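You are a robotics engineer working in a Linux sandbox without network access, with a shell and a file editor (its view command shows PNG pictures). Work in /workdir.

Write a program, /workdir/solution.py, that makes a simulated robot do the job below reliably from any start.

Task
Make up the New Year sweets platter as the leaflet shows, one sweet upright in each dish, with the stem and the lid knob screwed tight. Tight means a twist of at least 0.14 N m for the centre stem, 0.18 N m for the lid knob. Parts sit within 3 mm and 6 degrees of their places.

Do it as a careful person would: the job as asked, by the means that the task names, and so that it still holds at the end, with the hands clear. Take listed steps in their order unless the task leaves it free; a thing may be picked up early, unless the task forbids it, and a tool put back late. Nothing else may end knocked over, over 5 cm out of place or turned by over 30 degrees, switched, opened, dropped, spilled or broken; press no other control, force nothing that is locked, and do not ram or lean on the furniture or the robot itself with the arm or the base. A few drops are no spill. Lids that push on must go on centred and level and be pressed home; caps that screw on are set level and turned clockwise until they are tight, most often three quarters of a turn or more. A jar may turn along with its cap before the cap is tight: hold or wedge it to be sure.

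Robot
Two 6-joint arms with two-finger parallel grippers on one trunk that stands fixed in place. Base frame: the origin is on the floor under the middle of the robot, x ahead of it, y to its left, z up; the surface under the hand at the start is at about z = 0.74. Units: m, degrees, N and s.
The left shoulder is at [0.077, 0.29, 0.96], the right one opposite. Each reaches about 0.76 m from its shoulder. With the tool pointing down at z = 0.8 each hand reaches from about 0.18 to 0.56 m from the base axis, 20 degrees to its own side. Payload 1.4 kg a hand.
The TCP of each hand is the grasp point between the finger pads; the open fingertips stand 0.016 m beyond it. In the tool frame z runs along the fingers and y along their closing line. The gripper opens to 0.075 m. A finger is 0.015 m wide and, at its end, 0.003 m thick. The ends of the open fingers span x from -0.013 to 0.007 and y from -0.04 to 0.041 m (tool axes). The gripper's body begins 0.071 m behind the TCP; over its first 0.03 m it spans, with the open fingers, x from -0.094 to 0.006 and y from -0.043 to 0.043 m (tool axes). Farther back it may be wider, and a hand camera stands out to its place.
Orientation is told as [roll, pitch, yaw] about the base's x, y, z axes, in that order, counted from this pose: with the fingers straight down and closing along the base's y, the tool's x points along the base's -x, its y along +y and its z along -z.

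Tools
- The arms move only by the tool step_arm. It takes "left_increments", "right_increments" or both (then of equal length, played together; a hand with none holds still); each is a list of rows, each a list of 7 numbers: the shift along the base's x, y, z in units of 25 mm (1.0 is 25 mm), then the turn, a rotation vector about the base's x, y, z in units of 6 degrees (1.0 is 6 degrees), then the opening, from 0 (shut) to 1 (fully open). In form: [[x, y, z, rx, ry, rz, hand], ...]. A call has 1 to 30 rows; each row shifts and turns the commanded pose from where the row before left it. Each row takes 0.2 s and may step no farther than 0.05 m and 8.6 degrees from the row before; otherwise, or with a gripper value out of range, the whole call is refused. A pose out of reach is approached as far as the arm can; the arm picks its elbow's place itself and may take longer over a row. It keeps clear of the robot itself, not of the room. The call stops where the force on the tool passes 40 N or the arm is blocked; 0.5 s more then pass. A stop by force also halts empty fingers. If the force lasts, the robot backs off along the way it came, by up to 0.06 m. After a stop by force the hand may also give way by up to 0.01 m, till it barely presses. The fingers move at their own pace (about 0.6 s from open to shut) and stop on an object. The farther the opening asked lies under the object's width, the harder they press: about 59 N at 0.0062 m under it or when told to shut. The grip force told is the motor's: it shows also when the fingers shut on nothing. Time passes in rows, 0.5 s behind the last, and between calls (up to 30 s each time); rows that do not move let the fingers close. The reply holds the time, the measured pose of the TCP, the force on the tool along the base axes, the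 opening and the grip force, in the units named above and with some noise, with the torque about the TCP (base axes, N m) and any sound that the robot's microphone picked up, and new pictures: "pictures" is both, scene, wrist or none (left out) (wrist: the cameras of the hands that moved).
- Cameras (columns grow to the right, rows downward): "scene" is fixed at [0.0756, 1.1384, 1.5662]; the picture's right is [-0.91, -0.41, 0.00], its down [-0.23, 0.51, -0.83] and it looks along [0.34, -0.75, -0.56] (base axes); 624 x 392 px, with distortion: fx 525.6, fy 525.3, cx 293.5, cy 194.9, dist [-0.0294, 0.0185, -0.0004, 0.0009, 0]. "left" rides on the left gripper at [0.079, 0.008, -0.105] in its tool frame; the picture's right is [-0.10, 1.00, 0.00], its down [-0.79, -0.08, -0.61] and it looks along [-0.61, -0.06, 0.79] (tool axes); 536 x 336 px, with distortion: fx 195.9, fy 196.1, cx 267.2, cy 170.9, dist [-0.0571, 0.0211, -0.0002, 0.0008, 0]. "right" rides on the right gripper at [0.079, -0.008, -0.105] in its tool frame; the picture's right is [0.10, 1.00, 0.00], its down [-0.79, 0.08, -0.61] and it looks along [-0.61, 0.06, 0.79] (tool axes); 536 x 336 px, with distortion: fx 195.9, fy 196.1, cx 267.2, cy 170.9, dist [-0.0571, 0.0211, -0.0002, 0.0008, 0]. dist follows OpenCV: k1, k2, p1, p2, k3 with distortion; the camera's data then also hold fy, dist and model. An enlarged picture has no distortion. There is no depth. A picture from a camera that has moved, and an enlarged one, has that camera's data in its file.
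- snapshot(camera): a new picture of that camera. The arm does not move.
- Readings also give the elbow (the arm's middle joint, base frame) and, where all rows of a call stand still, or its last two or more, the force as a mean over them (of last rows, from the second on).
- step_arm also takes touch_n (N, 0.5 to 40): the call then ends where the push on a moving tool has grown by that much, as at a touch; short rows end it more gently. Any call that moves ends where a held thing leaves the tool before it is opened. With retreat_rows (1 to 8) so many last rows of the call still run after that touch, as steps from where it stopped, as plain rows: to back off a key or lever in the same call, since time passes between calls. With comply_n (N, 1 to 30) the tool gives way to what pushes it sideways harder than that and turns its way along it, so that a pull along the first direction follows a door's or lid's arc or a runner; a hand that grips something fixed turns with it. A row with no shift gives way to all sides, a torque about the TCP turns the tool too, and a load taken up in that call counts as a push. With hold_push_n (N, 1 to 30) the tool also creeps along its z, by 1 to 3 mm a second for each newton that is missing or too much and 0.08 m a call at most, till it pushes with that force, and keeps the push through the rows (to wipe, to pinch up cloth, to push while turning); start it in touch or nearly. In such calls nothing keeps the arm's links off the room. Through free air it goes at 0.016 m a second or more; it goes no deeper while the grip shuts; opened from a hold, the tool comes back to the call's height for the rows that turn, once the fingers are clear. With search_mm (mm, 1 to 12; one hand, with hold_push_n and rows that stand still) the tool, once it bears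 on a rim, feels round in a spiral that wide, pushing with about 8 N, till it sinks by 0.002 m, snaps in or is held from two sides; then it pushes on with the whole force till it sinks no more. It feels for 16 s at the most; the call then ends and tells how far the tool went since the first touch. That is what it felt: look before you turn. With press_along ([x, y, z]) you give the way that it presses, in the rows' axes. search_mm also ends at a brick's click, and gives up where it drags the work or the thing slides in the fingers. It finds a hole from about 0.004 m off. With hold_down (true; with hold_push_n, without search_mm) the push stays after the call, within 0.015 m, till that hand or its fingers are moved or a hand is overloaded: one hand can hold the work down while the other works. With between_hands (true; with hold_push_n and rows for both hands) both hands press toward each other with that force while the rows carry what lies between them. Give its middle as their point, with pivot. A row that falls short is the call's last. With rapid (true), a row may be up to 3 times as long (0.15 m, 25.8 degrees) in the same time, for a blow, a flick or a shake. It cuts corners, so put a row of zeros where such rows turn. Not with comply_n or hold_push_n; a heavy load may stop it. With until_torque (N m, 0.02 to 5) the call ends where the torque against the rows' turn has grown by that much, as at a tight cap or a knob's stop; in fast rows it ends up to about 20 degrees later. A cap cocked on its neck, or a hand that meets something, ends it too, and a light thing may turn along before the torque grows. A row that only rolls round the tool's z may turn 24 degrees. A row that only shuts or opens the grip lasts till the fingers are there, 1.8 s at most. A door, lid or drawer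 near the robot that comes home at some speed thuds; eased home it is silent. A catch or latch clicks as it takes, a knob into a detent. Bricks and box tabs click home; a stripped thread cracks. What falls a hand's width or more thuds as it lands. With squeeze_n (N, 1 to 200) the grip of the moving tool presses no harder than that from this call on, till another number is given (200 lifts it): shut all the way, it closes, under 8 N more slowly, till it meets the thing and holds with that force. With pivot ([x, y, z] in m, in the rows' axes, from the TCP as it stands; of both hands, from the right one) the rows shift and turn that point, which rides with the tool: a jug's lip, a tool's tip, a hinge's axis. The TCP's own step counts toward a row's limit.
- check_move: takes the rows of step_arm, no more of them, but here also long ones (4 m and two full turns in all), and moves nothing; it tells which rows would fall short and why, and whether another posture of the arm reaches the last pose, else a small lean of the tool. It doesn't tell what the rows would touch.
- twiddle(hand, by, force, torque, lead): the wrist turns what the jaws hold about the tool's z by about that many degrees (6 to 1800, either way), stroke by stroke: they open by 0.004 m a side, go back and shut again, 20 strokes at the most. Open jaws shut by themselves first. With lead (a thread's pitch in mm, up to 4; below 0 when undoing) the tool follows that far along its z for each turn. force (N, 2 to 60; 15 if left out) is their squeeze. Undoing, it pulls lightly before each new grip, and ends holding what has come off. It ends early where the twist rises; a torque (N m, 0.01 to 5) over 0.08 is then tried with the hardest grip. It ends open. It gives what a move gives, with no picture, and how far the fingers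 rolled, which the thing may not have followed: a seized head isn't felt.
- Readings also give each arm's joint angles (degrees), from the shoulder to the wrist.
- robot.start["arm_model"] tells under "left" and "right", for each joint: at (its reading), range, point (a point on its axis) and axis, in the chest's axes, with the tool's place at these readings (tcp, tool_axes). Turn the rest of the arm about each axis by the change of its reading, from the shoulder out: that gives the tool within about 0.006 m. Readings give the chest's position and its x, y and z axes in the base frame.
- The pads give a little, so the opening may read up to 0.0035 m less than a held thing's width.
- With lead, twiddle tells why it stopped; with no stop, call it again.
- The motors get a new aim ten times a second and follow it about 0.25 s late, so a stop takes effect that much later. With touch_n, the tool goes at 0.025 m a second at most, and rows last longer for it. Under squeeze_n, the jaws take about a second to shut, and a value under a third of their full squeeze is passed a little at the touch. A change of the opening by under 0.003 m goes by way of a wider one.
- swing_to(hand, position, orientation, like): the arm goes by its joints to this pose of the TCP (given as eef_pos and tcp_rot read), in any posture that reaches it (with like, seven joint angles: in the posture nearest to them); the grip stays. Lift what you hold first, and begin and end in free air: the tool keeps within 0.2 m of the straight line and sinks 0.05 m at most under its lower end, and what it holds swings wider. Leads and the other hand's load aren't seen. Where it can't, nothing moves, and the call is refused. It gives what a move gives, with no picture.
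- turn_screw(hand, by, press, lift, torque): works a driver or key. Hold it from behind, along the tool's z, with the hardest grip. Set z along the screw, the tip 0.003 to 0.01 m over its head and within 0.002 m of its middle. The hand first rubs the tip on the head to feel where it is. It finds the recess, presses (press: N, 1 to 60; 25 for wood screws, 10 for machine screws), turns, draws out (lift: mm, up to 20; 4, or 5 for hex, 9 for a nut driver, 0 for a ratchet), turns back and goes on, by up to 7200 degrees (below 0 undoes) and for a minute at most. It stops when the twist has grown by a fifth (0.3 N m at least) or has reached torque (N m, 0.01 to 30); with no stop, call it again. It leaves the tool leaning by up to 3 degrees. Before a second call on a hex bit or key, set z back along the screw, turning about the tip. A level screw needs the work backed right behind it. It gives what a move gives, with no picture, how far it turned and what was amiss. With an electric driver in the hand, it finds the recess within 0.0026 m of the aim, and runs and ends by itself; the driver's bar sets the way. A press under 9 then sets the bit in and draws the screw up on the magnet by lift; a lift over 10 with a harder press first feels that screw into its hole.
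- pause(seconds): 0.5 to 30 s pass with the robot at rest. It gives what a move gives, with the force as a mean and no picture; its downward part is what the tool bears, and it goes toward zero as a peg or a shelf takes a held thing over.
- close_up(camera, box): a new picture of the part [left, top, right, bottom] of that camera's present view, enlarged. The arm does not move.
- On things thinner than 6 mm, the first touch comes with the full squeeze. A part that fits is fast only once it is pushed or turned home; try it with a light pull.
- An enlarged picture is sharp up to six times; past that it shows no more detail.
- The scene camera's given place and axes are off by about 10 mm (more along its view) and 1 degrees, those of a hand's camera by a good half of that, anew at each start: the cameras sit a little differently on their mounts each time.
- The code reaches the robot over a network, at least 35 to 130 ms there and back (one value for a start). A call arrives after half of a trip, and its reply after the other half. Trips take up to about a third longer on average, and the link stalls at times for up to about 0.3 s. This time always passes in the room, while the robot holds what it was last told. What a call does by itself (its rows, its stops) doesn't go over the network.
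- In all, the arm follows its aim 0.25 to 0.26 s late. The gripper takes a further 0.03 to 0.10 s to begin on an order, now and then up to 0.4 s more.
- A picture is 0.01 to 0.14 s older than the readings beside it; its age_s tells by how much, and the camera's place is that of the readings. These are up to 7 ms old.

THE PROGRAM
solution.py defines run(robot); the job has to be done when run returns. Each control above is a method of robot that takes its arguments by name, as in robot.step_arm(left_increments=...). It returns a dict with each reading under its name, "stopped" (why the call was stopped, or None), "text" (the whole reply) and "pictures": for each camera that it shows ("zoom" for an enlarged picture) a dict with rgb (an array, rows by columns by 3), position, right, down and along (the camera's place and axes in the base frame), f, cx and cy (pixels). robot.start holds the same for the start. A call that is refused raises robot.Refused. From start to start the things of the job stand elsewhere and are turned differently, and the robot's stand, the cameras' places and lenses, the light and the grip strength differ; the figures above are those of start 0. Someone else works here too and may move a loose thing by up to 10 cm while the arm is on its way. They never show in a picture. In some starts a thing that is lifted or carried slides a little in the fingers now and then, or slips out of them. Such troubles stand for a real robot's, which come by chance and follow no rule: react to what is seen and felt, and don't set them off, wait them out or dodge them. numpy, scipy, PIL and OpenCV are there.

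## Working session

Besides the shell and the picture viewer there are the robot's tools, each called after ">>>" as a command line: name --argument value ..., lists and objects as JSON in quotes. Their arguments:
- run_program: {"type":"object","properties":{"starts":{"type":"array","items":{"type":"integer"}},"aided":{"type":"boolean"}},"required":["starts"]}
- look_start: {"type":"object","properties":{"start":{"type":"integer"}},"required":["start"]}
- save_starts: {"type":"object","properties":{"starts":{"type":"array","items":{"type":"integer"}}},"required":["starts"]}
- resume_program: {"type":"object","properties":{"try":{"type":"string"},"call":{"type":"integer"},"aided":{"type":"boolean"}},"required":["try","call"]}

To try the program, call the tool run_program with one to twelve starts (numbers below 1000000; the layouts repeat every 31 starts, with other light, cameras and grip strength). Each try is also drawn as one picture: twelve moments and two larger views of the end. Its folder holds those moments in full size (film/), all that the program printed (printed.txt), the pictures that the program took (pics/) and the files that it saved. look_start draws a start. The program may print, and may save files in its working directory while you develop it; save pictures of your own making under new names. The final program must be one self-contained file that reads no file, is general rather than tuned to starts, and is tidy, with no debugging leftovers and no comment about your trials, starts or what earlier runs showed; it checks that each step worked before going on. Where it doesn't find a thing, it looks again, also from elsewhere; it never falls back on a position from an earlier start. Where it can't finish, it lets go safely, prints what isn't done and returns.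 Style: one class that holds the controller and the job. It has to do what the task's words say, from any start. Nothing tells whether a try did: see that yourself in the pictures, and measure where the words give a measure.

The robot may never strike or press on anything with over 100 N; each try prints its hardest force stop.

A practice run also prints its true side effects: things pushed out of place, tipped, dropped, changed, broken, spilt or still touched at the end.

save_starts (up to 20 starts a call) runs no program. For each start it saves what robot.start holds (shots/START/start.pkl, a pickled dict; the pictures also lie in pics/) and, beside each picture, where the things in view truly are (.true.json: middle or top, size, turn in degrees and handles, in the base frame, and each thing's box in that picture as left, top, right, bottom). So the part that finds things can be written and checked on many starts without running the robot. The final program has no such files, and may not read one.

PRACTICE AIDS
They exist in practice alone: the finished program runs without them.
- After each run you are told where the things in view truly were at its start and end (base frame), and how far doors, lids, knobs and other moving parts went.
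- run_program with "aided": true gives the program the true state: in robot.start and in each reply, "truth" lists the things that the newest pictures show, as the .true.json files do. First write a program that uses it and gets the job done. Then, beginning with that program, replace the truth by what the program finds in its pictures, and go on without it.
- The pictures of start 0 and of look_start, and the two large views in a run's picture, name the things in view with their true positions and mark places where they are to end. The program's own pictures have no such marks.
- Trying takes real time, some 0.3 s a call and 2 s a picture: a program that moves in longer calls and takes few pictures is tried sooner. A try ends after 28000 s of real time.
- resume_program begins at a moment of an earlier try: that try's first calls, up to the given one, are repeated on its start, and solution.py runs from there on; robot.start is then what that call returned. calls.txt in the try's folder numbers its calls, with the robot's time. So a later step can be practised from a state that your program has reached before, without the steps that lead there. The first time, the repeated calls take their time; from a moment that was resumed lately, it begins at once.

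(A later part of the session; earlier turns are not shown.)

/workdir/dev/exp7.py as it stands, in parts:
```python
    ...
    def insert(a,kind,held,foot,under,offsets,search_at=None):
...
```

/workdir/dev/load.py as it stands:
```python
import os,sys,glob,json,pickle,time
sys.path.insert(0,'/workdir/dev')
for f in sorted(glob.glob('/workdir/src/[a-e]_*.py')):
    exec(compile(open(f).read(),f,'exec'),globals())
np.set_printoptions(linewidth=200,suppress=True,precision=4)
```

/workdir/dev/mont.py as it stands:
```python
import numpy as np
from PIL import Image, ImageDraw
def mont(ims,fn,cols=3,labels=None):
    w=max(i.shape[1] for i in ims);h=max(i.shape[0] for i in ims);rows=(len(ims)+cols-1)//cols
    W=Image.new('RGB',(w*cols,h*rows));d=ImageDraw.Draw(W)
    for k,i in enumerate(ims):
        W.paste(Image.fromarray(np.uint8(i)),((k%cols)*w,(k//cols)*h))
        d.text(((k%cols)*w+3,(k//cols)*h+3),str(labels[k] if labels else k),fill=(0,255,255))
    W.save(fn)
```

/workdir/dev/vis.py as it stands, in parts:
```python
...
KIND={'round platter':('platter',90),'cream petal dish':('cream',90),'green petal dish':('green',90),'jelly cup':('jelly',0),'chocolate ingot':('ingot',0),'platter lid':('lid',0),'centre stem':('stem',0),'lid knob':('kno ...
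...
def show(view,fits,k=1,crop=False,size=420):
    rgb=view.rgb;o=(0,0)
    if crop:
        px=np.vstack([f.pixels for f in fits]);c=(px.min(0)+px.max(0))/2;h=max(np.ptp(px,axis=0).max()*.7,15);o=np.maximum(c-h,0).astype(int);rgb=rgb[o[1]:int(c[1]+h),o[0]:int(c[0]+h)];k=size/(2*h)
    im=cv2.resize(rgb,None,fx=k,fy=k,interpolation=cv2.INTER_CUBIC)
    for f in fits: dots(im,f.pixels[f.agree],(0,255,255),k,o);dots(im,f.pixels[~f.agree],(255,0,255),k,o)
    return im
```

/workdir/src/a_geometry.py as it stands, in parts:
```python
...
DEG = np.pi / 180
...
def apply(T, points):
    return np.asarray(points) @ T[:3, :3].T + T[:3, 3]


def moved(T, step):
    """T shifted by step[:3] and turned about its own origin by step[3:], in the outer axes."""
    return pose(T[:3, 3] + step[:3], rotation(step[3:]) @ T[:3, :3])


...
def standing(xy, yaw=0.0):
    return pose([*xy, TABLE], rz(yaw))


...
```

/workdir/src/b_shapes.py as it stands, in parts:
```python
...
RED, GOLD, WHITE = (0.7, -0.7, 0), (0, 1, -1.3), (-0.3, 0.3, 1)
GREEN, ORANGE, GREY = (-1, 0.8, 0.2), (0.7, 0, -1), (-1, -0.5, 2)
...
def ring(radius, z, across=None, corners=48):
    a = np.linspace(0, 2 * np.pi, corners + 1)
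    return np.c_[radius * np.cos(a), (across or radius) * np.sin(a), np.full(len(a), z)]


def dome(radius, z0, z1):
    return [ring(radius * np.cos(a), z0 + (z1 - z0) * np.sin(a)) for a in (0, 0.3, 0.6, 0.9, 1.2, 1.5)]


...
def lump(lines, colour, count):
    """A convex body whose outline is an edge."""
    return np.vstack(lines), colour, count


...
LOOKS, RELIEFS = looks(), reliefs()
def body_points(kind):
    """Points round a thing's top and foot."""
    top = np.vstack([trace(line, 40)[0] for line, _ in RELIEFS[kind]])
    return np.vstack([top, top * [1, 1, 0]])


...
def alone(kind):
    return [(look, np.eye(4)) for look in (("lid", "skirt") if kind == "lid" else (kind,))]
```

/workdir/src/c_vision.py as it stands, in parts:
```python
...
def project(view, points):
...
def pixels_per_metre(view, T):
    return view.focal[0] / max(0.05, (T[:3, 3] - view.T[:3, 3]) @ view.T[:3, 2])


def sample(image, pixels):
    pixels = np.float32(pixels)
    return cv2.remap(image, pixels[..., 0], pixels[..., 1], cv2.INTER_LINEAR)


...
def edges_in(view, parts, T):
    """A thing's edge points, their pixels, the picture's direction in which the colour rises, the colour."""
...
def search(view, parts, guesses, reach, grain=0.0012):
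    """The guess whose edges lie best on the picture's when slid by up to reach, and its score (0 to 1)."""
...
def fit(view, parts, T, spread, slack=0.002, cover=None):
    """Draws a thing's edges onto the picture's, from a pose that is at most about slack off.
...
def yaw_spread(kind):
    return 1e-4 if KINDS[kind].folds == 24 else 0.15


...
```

View /workdir/tmp/a.png

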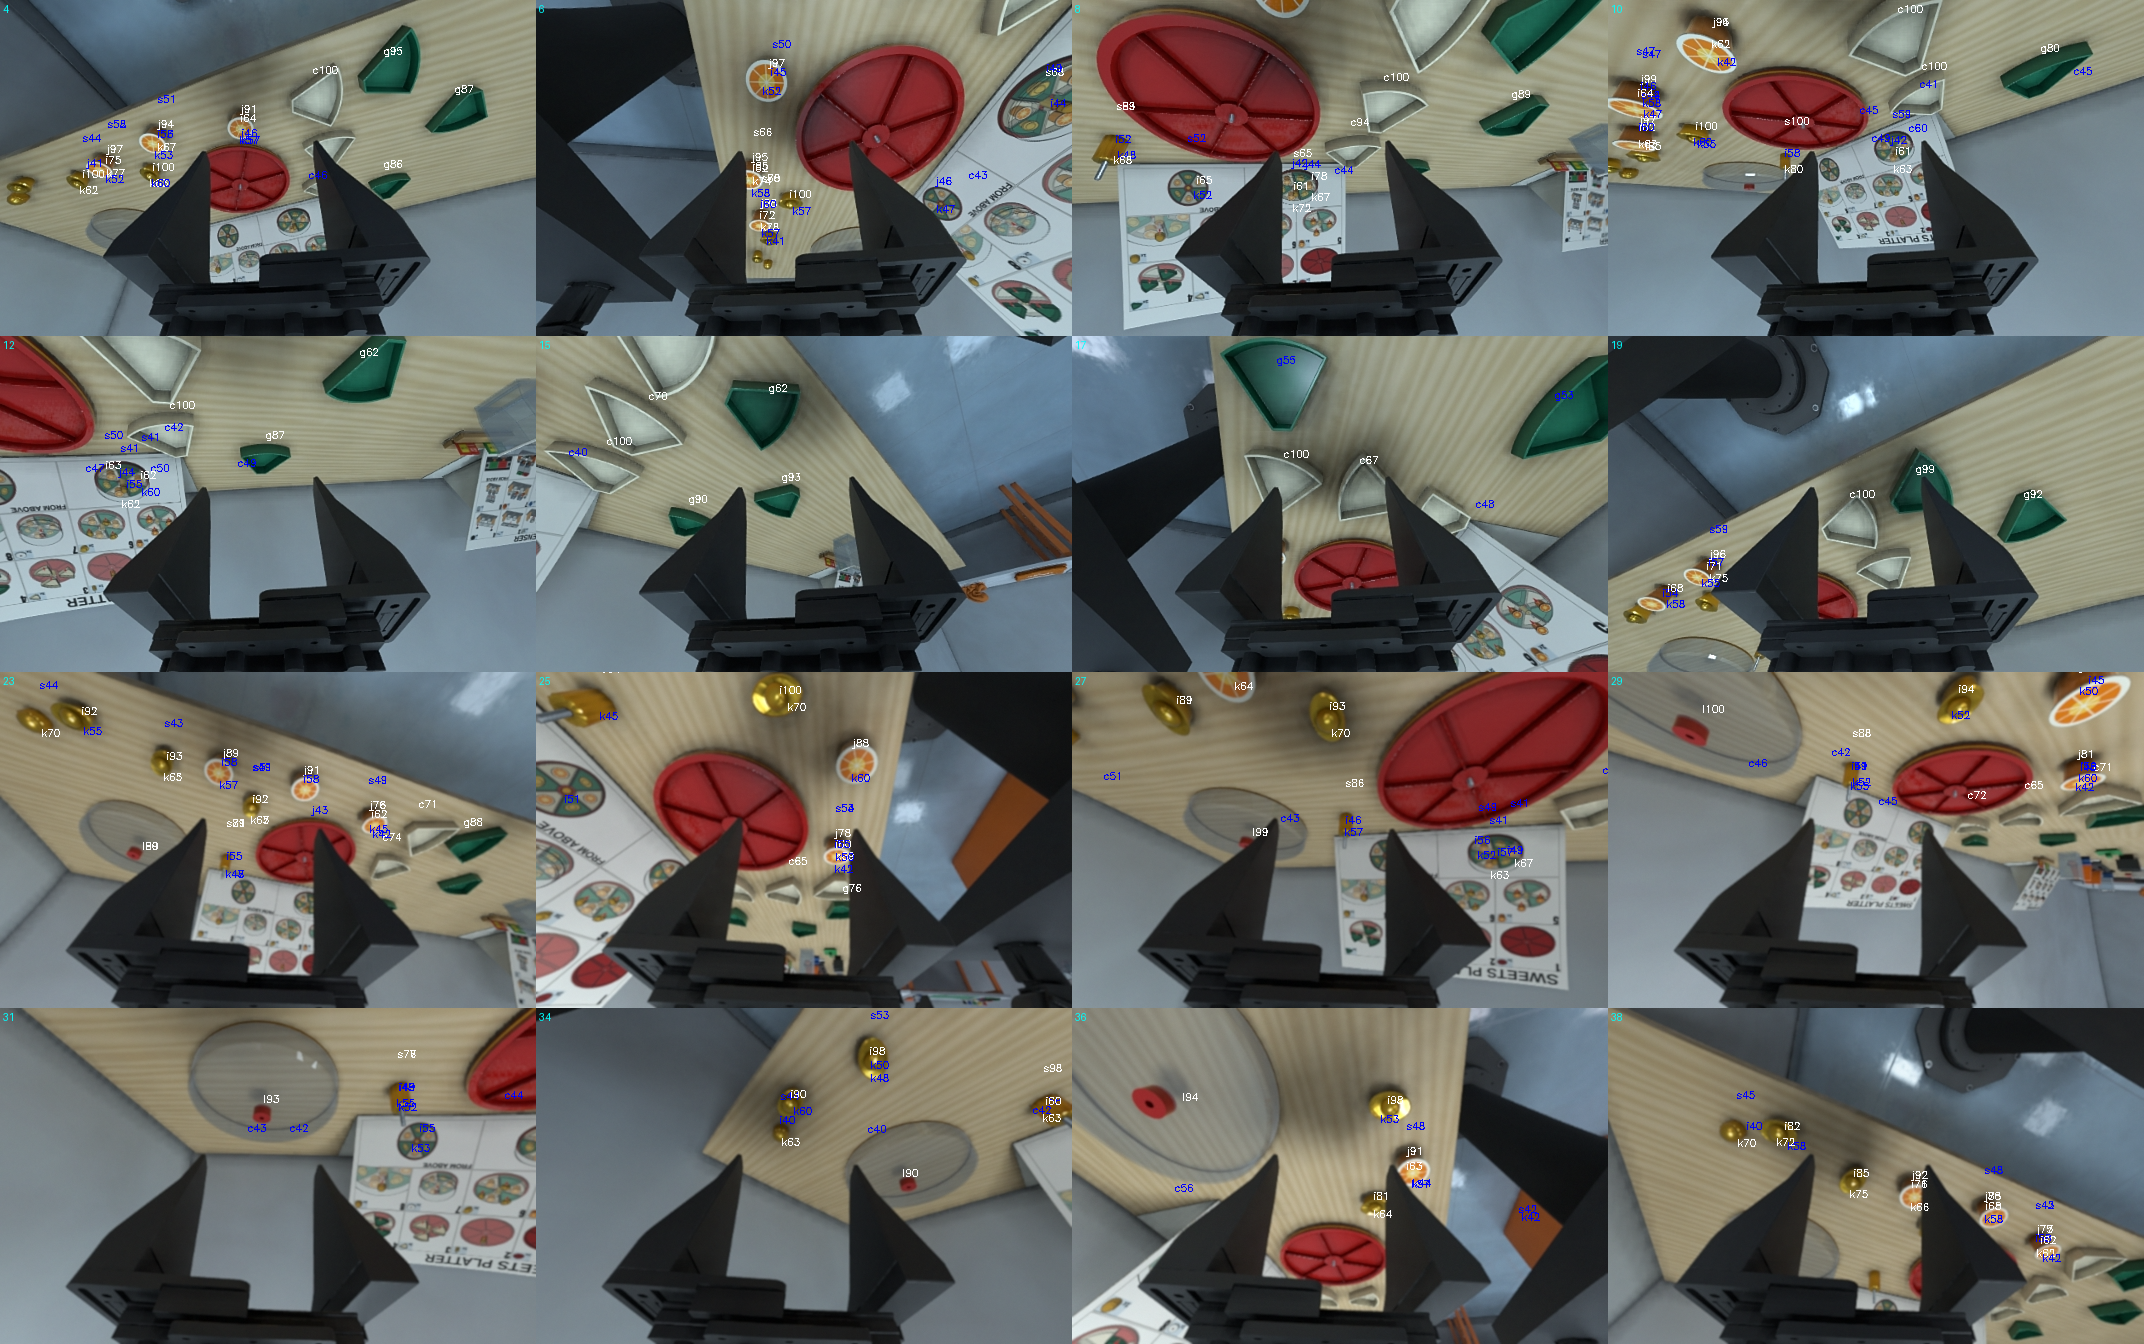

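```bash
cd /workdir; cat > tmp/w7.py <<'E'
import sys;sys.path.insert(0,'/workdir/dev')
from vis import *
V=pickle.load(open('tmp/V.pkl','rb'))
ims=[];lab=[]
kind=sys.argv[1]
for st in (0,3,8,12,17):
    tr=[t for e in pickle.load(open(f'runs/009_start{st}/log.pkl','rb')) for t in e['r'].get('truth',[]) if KIND[t['name']][0]==kind][0]
    T=standing(tr['centre'][:2],(tr['yaw']+KIND[tr['name']][1])*DEG)
    vs=[v for v in V if v.st==st and (sample(v.free,project(v,apply(T,body_points(kind)))[None])>.9).all()]
    vs.sort(key=lambda v:-pixels_per_metre(v,T))
    for v in vs[:3]:
        v.image=cv2.GaussianBlur(np.float32(v.rgb),(0,0),.6);f=fit(v,alone(kind),T,[.002,.002,.001,.001,.001,yaw_spread(kind)],.002);ims.append(show(v,[f],crop=True,size=330));lab.append(f'{st} m{f.match:.2f} {((f.T-T)[:3,3]*1e3).round(1)}')
print(tr)
mont(ims,'tmp/a.png',6,lab)
E
python3 tmp/w7.py knob; ls runs/005_start3/pics | grep png | tr '\n' ' '
```

```text
000_left.png 000_right.png 000_scene.png 002_left.png 004_zoom.png 005_left.png 006_zoom.png 007_left.png 009_zoom.png 010_left.png 012_zoom.png 013_left.png 014_zoom.png 015_left.png 017_zoom.png 018_left.png 019_zoom.png 020_left.png 022_zoom.png 024_left.png 026_zoom.png 027_left.png 028_zoom.png 029_left.png 031_zoom.png 032_left.png 033_zoom.png 035_left.png 037_zoom.png 038_left.png 039_zoom.png 042_right.png 043_zoom.png 044_right.png 046_zoom.png 047_right.png 048_zoom.png 049_right.png 051_zoom.png 053_right.png 054_zoom.png 055_right.png 057_zoom.png 058_right.png 059_zoom.png 060_right.png 062_zoom.png 063_right.png 064_zoom.png 067_right.png 068_zoom.png 069_right.png 070_zoom.png 071_right.png 073_zoom.png 074_right.png 075_zoom.png Traceback (most recent call last):
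  File "/workdir/tmp/w7.py", line 7, in <module>
    tr=[t for e in pickle.load(open(f'runs/009_start{st}/log.pkl','rb')) for t in e['r'].get('truth',[]) if KIND[t['name']][0]==kind][0]
                                                                                                            ~~~~^^^^^^^^^^^
KeyError: 'leaflet'
```

View /workdir/tmp/a.png

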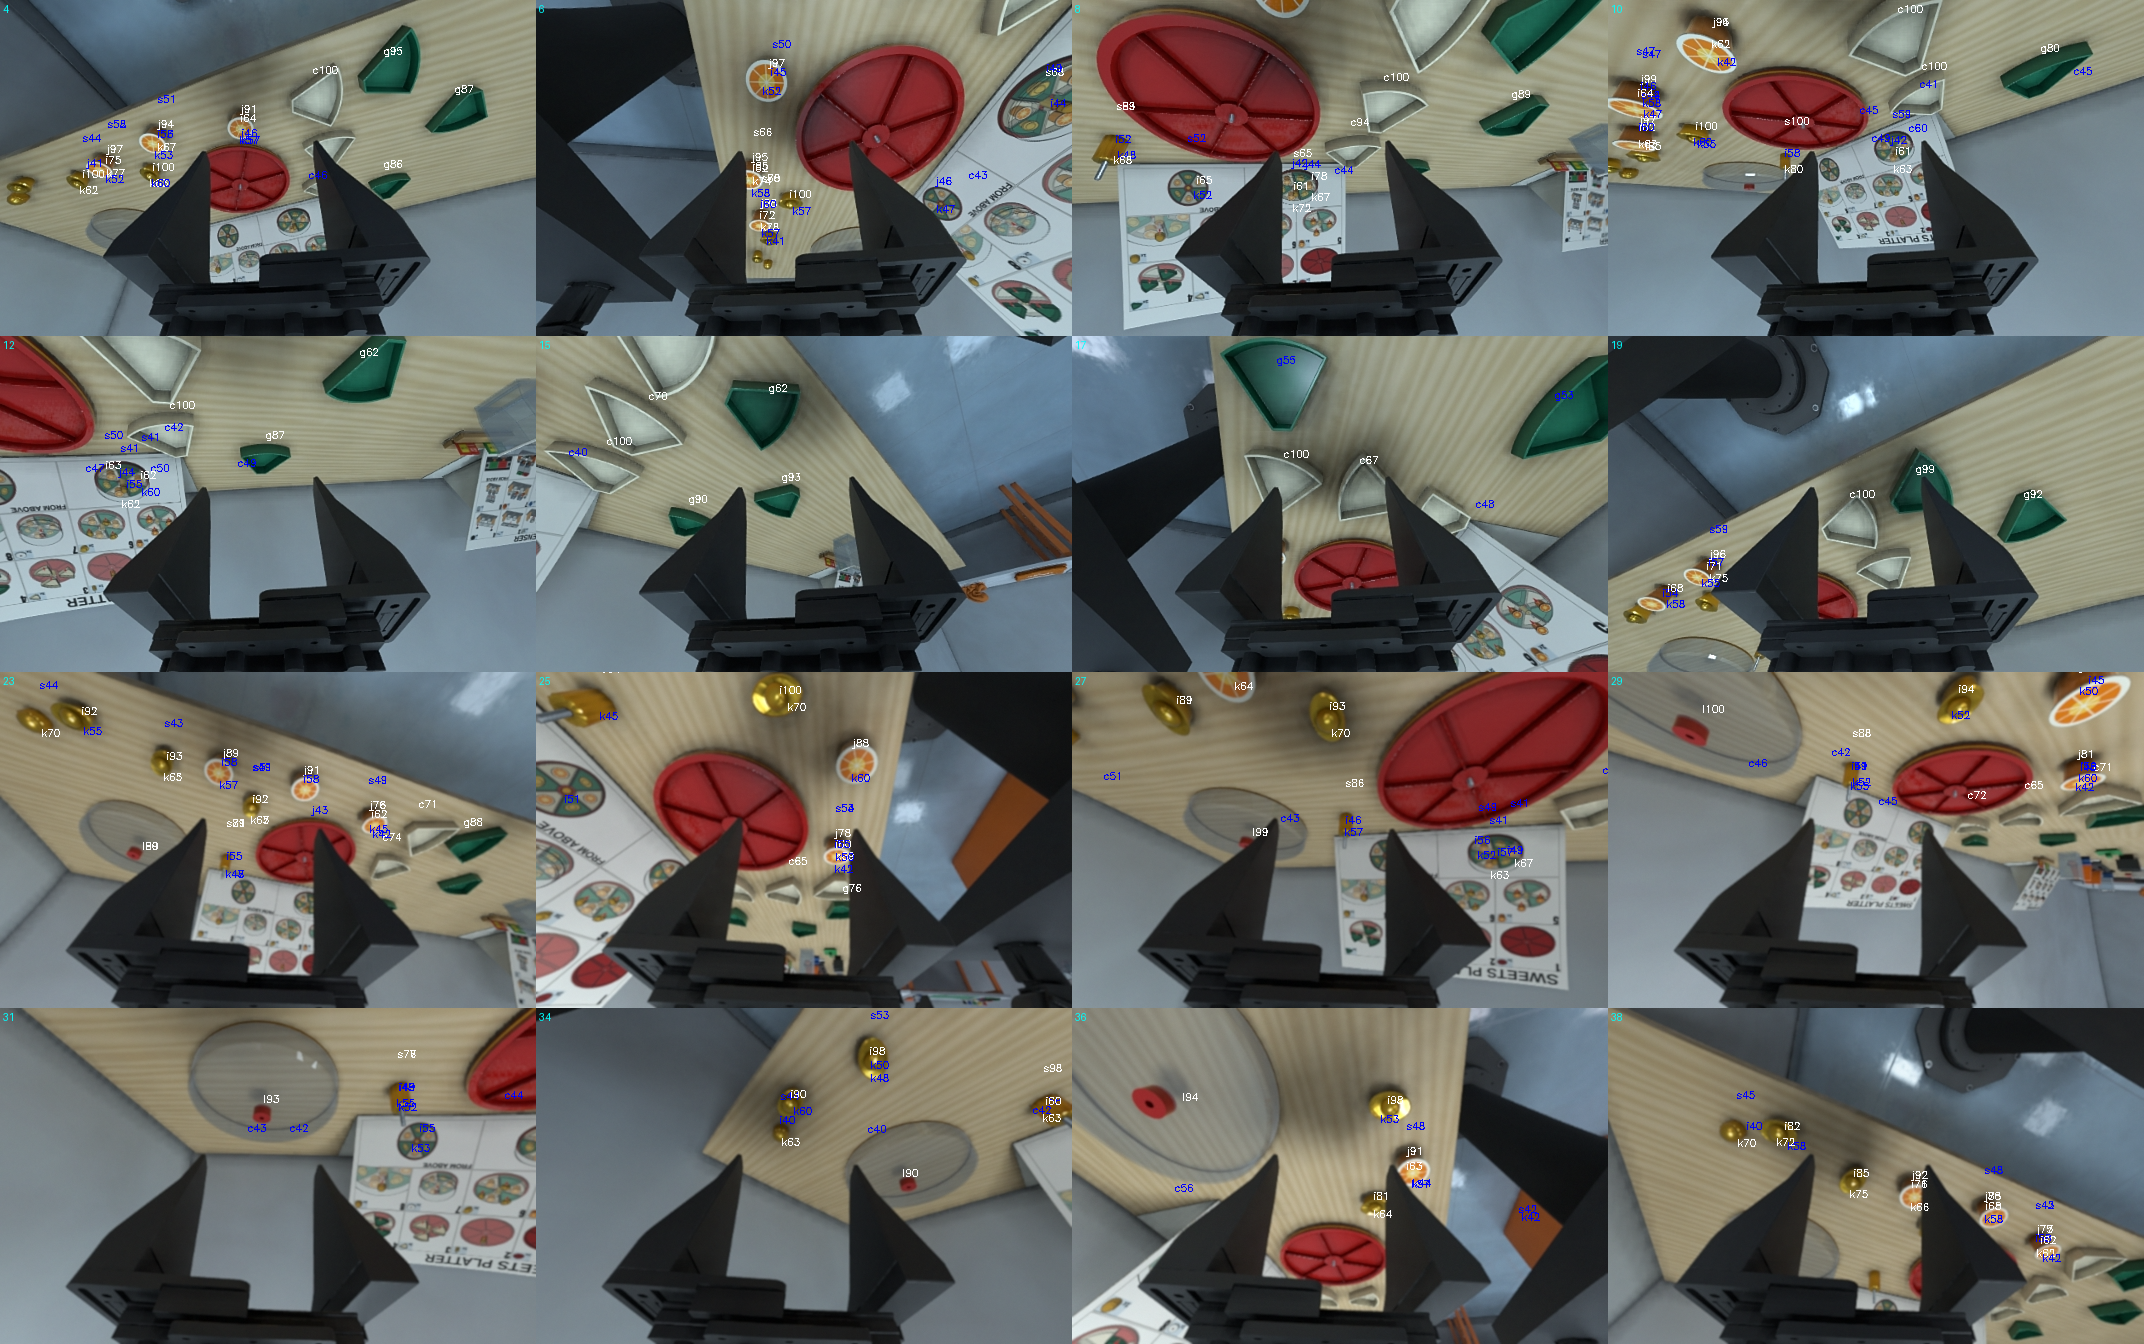

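```bash
cd /workdir; rm -f tmp/a.png; sed -i "s/if KIND\[t\['name'\]\]\[0\]==kind/if KIND.get(t['name'],'x')[0]==kind/" tmp/w7.py; python3 tmp/w7.py knob; python3 - <<'E'
import pickle
for st in (3,8,12,17):
    print([t for e in pickle.load(open(f'runs/009_start{st}/log.pkl','rb')) for t in e['r'].get('truth',[]) if t['name']=='leaflet'][:1])
E
```

```text
{'name': 'lid knob', 'centre': [0.418, -0.366, 0.753], 'size': [0.028, 0.028, 0.026], 'yaw': -41.0, 'tilt': 0, 'foot_top_z': [0.74, 0.765]}
[{'name': 'leaflet', 'centre': [0.694, -0.04, 0.873], 'size': [0.42, 0.193, 0.265], 'yaw': -90.0, 'tilt': 0, 'foot_top_z': [0.74, 1.005]}]
[{'name': 'leaflet', 'centre': [0.794, 0.06, 0.873], 'size': [0.42, 0.193, 0.265], 'yaw': -90.0, 'tilt': 0, 'foot_top_z': [0.74, 1.005]}]
[]
[]
```

View /workdir/tmp/a.png

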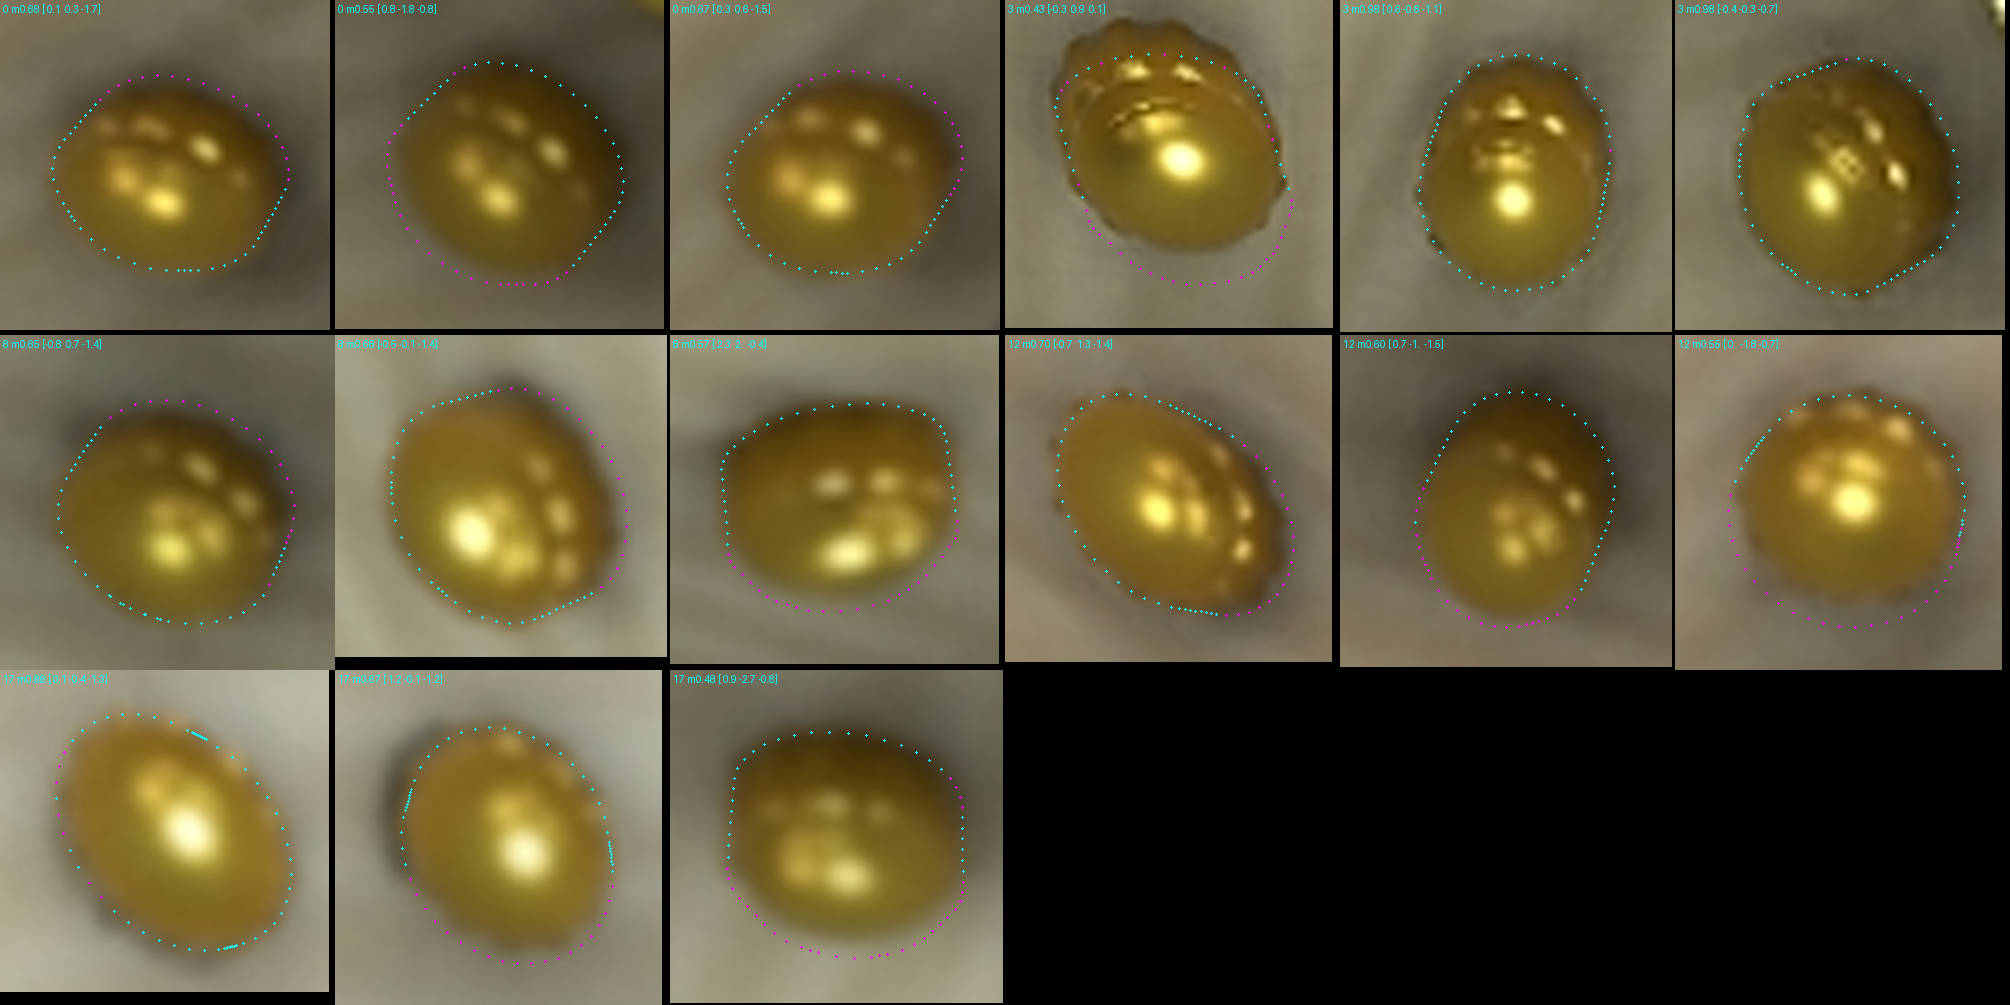

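```bash
cd /workdir; rm -f tmp/a.png; cat > tmp/w8.py <<'E'
import sys;sys.path.insert(0,'/workdir/dev')
from vis import *
from scipy.optimize import least_squares
V=pickle.load(open('tmp/V.pkl','rb'))
kind=sys.argv[1]
MODELS=dict(knob=(lambda p:([],[lump([ring(p[0],0),ring(p[0],p[1])],GOLD,50),lump(dome(p[2],p[1],p[3]),GOLD,40)]),[.0132,.014,.0115,.025]),
 stem=(lambda p:([],[lump([ring(p[0],0),ring(p[0],p[1])],GOLD,60),lump([ring(p[2],p[1]),ring(p[2],p[3]-.002),ring(.0015,p[3])],GREY,24)]),[.0124,.038,.003,.068]))
model,p=MODELS[kind];p=np.array(p);D=[]
for st in (0,3,8,12,17):
    tr=[t for e in pickle.load(open(f'runs/009_start{st}/log.pkl','rb')) for t in e['r'].get('truth',[]) if KIND.get(t['name'],'x')[0]==kind][0]
    T=standing(tr['centre'][:2])
    vs=[v for v in V if v.st==st and (sample(v.free,project(v,apply(T,body_points(kind)))[None])>.9).all()]
    vs.sort(key=lambda v:-pixels_per_metre(v,T))
    for v in vs[:9]:
        v.image=cv2.GaussianBlur(np.float32(v.rgb),(0,0),.6);D.append((v,T))
for it in range(5):
    LOOKS[kind]=model(p);F=[]
    for v,T in D:
        T0,_=search(v,alone(kind),[T],.008);f=fit(v,alone(kind),T0,[.003,.003,1e-4,1e-4,1e-4,1e-4],.002)
        if f.match>.5:F.append((v,f))
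    print(it,(p*1e3).round(2),len(F),np.mean([f.match for v,f in F]).round(3))
    def res(x):
        LOOKS[kind]=model(x[:4]);out=[]
        for k,(v,f) in enumerate(F):
            _,px,nr,_=edges_in(v,alone(kind),moved(f.T,np.r_[x[4+2*k:6+2*k],0,0,0,0]))
            ok=f.weights>.1*f.weights.max();i=np.linalg.norm(f.pixels[ok][:,None]-px,axis=2).argmin(1)
            out.append(((f.found[ok]-px[i])*f.normals[ok]).sum(1))
        return np.concatenate(out)
    x=np.r_[p,np.zeros(2*len(F))];r0=res(x);sizes=[(f.weights>.1*f.weights.max()).sum() for v,f in F];J=np.zeros((len(r0),len(x)))
    for k in range(4): e=np.zeros(len(x));e[k]=2e-5;J[:,k]=np.clip((res(x+e)-r0)/2e-5,-4000,4000)
    for a in(0,1):
        e=np.zeros(len(x));e[4+a::2]=2e-5;d=np.clip((res(x+e)-r0)/2e-5,-4000,4000);J[np.arange(len(r0)),4+a+2*np.repeat(np.arange(len(F)),sizes)]=d
    w=1/np.sqrt(1+(r0/.6)**2);p=p-np.linalg.lstsq(J*w[:,None],r0*w,rcond=None)[0][:4];print('   rms',np.median(abs(r0)).round(3))
E
(python3 tmp/w8.py knob > tmp/m1.txt & python3 tmp/w8.py stem > tmp/m2.txt; wait); cat tmp/m1.txt tmp/m2.txt
```

```text
0 [13.2 14.  11.5 25. ] 45 0.981
   rms 0.276
1 [13.23 12.69 11.64 23.91] 45 0.98
   rms 0.209
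2 [13.21 12.58 11.69 23.56] 45 0.983
   rms 0.208
3 [13.23 12.16 11.8  23.4 ] 45 0.98
   rms 0.197
4 [13.24 12.06 11.9  23.21] 45 0.981
   rms 0.198
0 [12.4 38.   3.  68. ] 44 0.859
   rms 0.331
1 [12.04 37.83  2.7  67.72] 44 0.913
   rms 0.239
2 [11.93 37.69  2.43 67.31] 44 0.932
   rms 0.235
3 [11.9  37.6   2.24 67.09] 44 0.941
   rms 0.234
4 [11.88 37.57  2.1  66.88] 44 0.945
   rms 0.236
```

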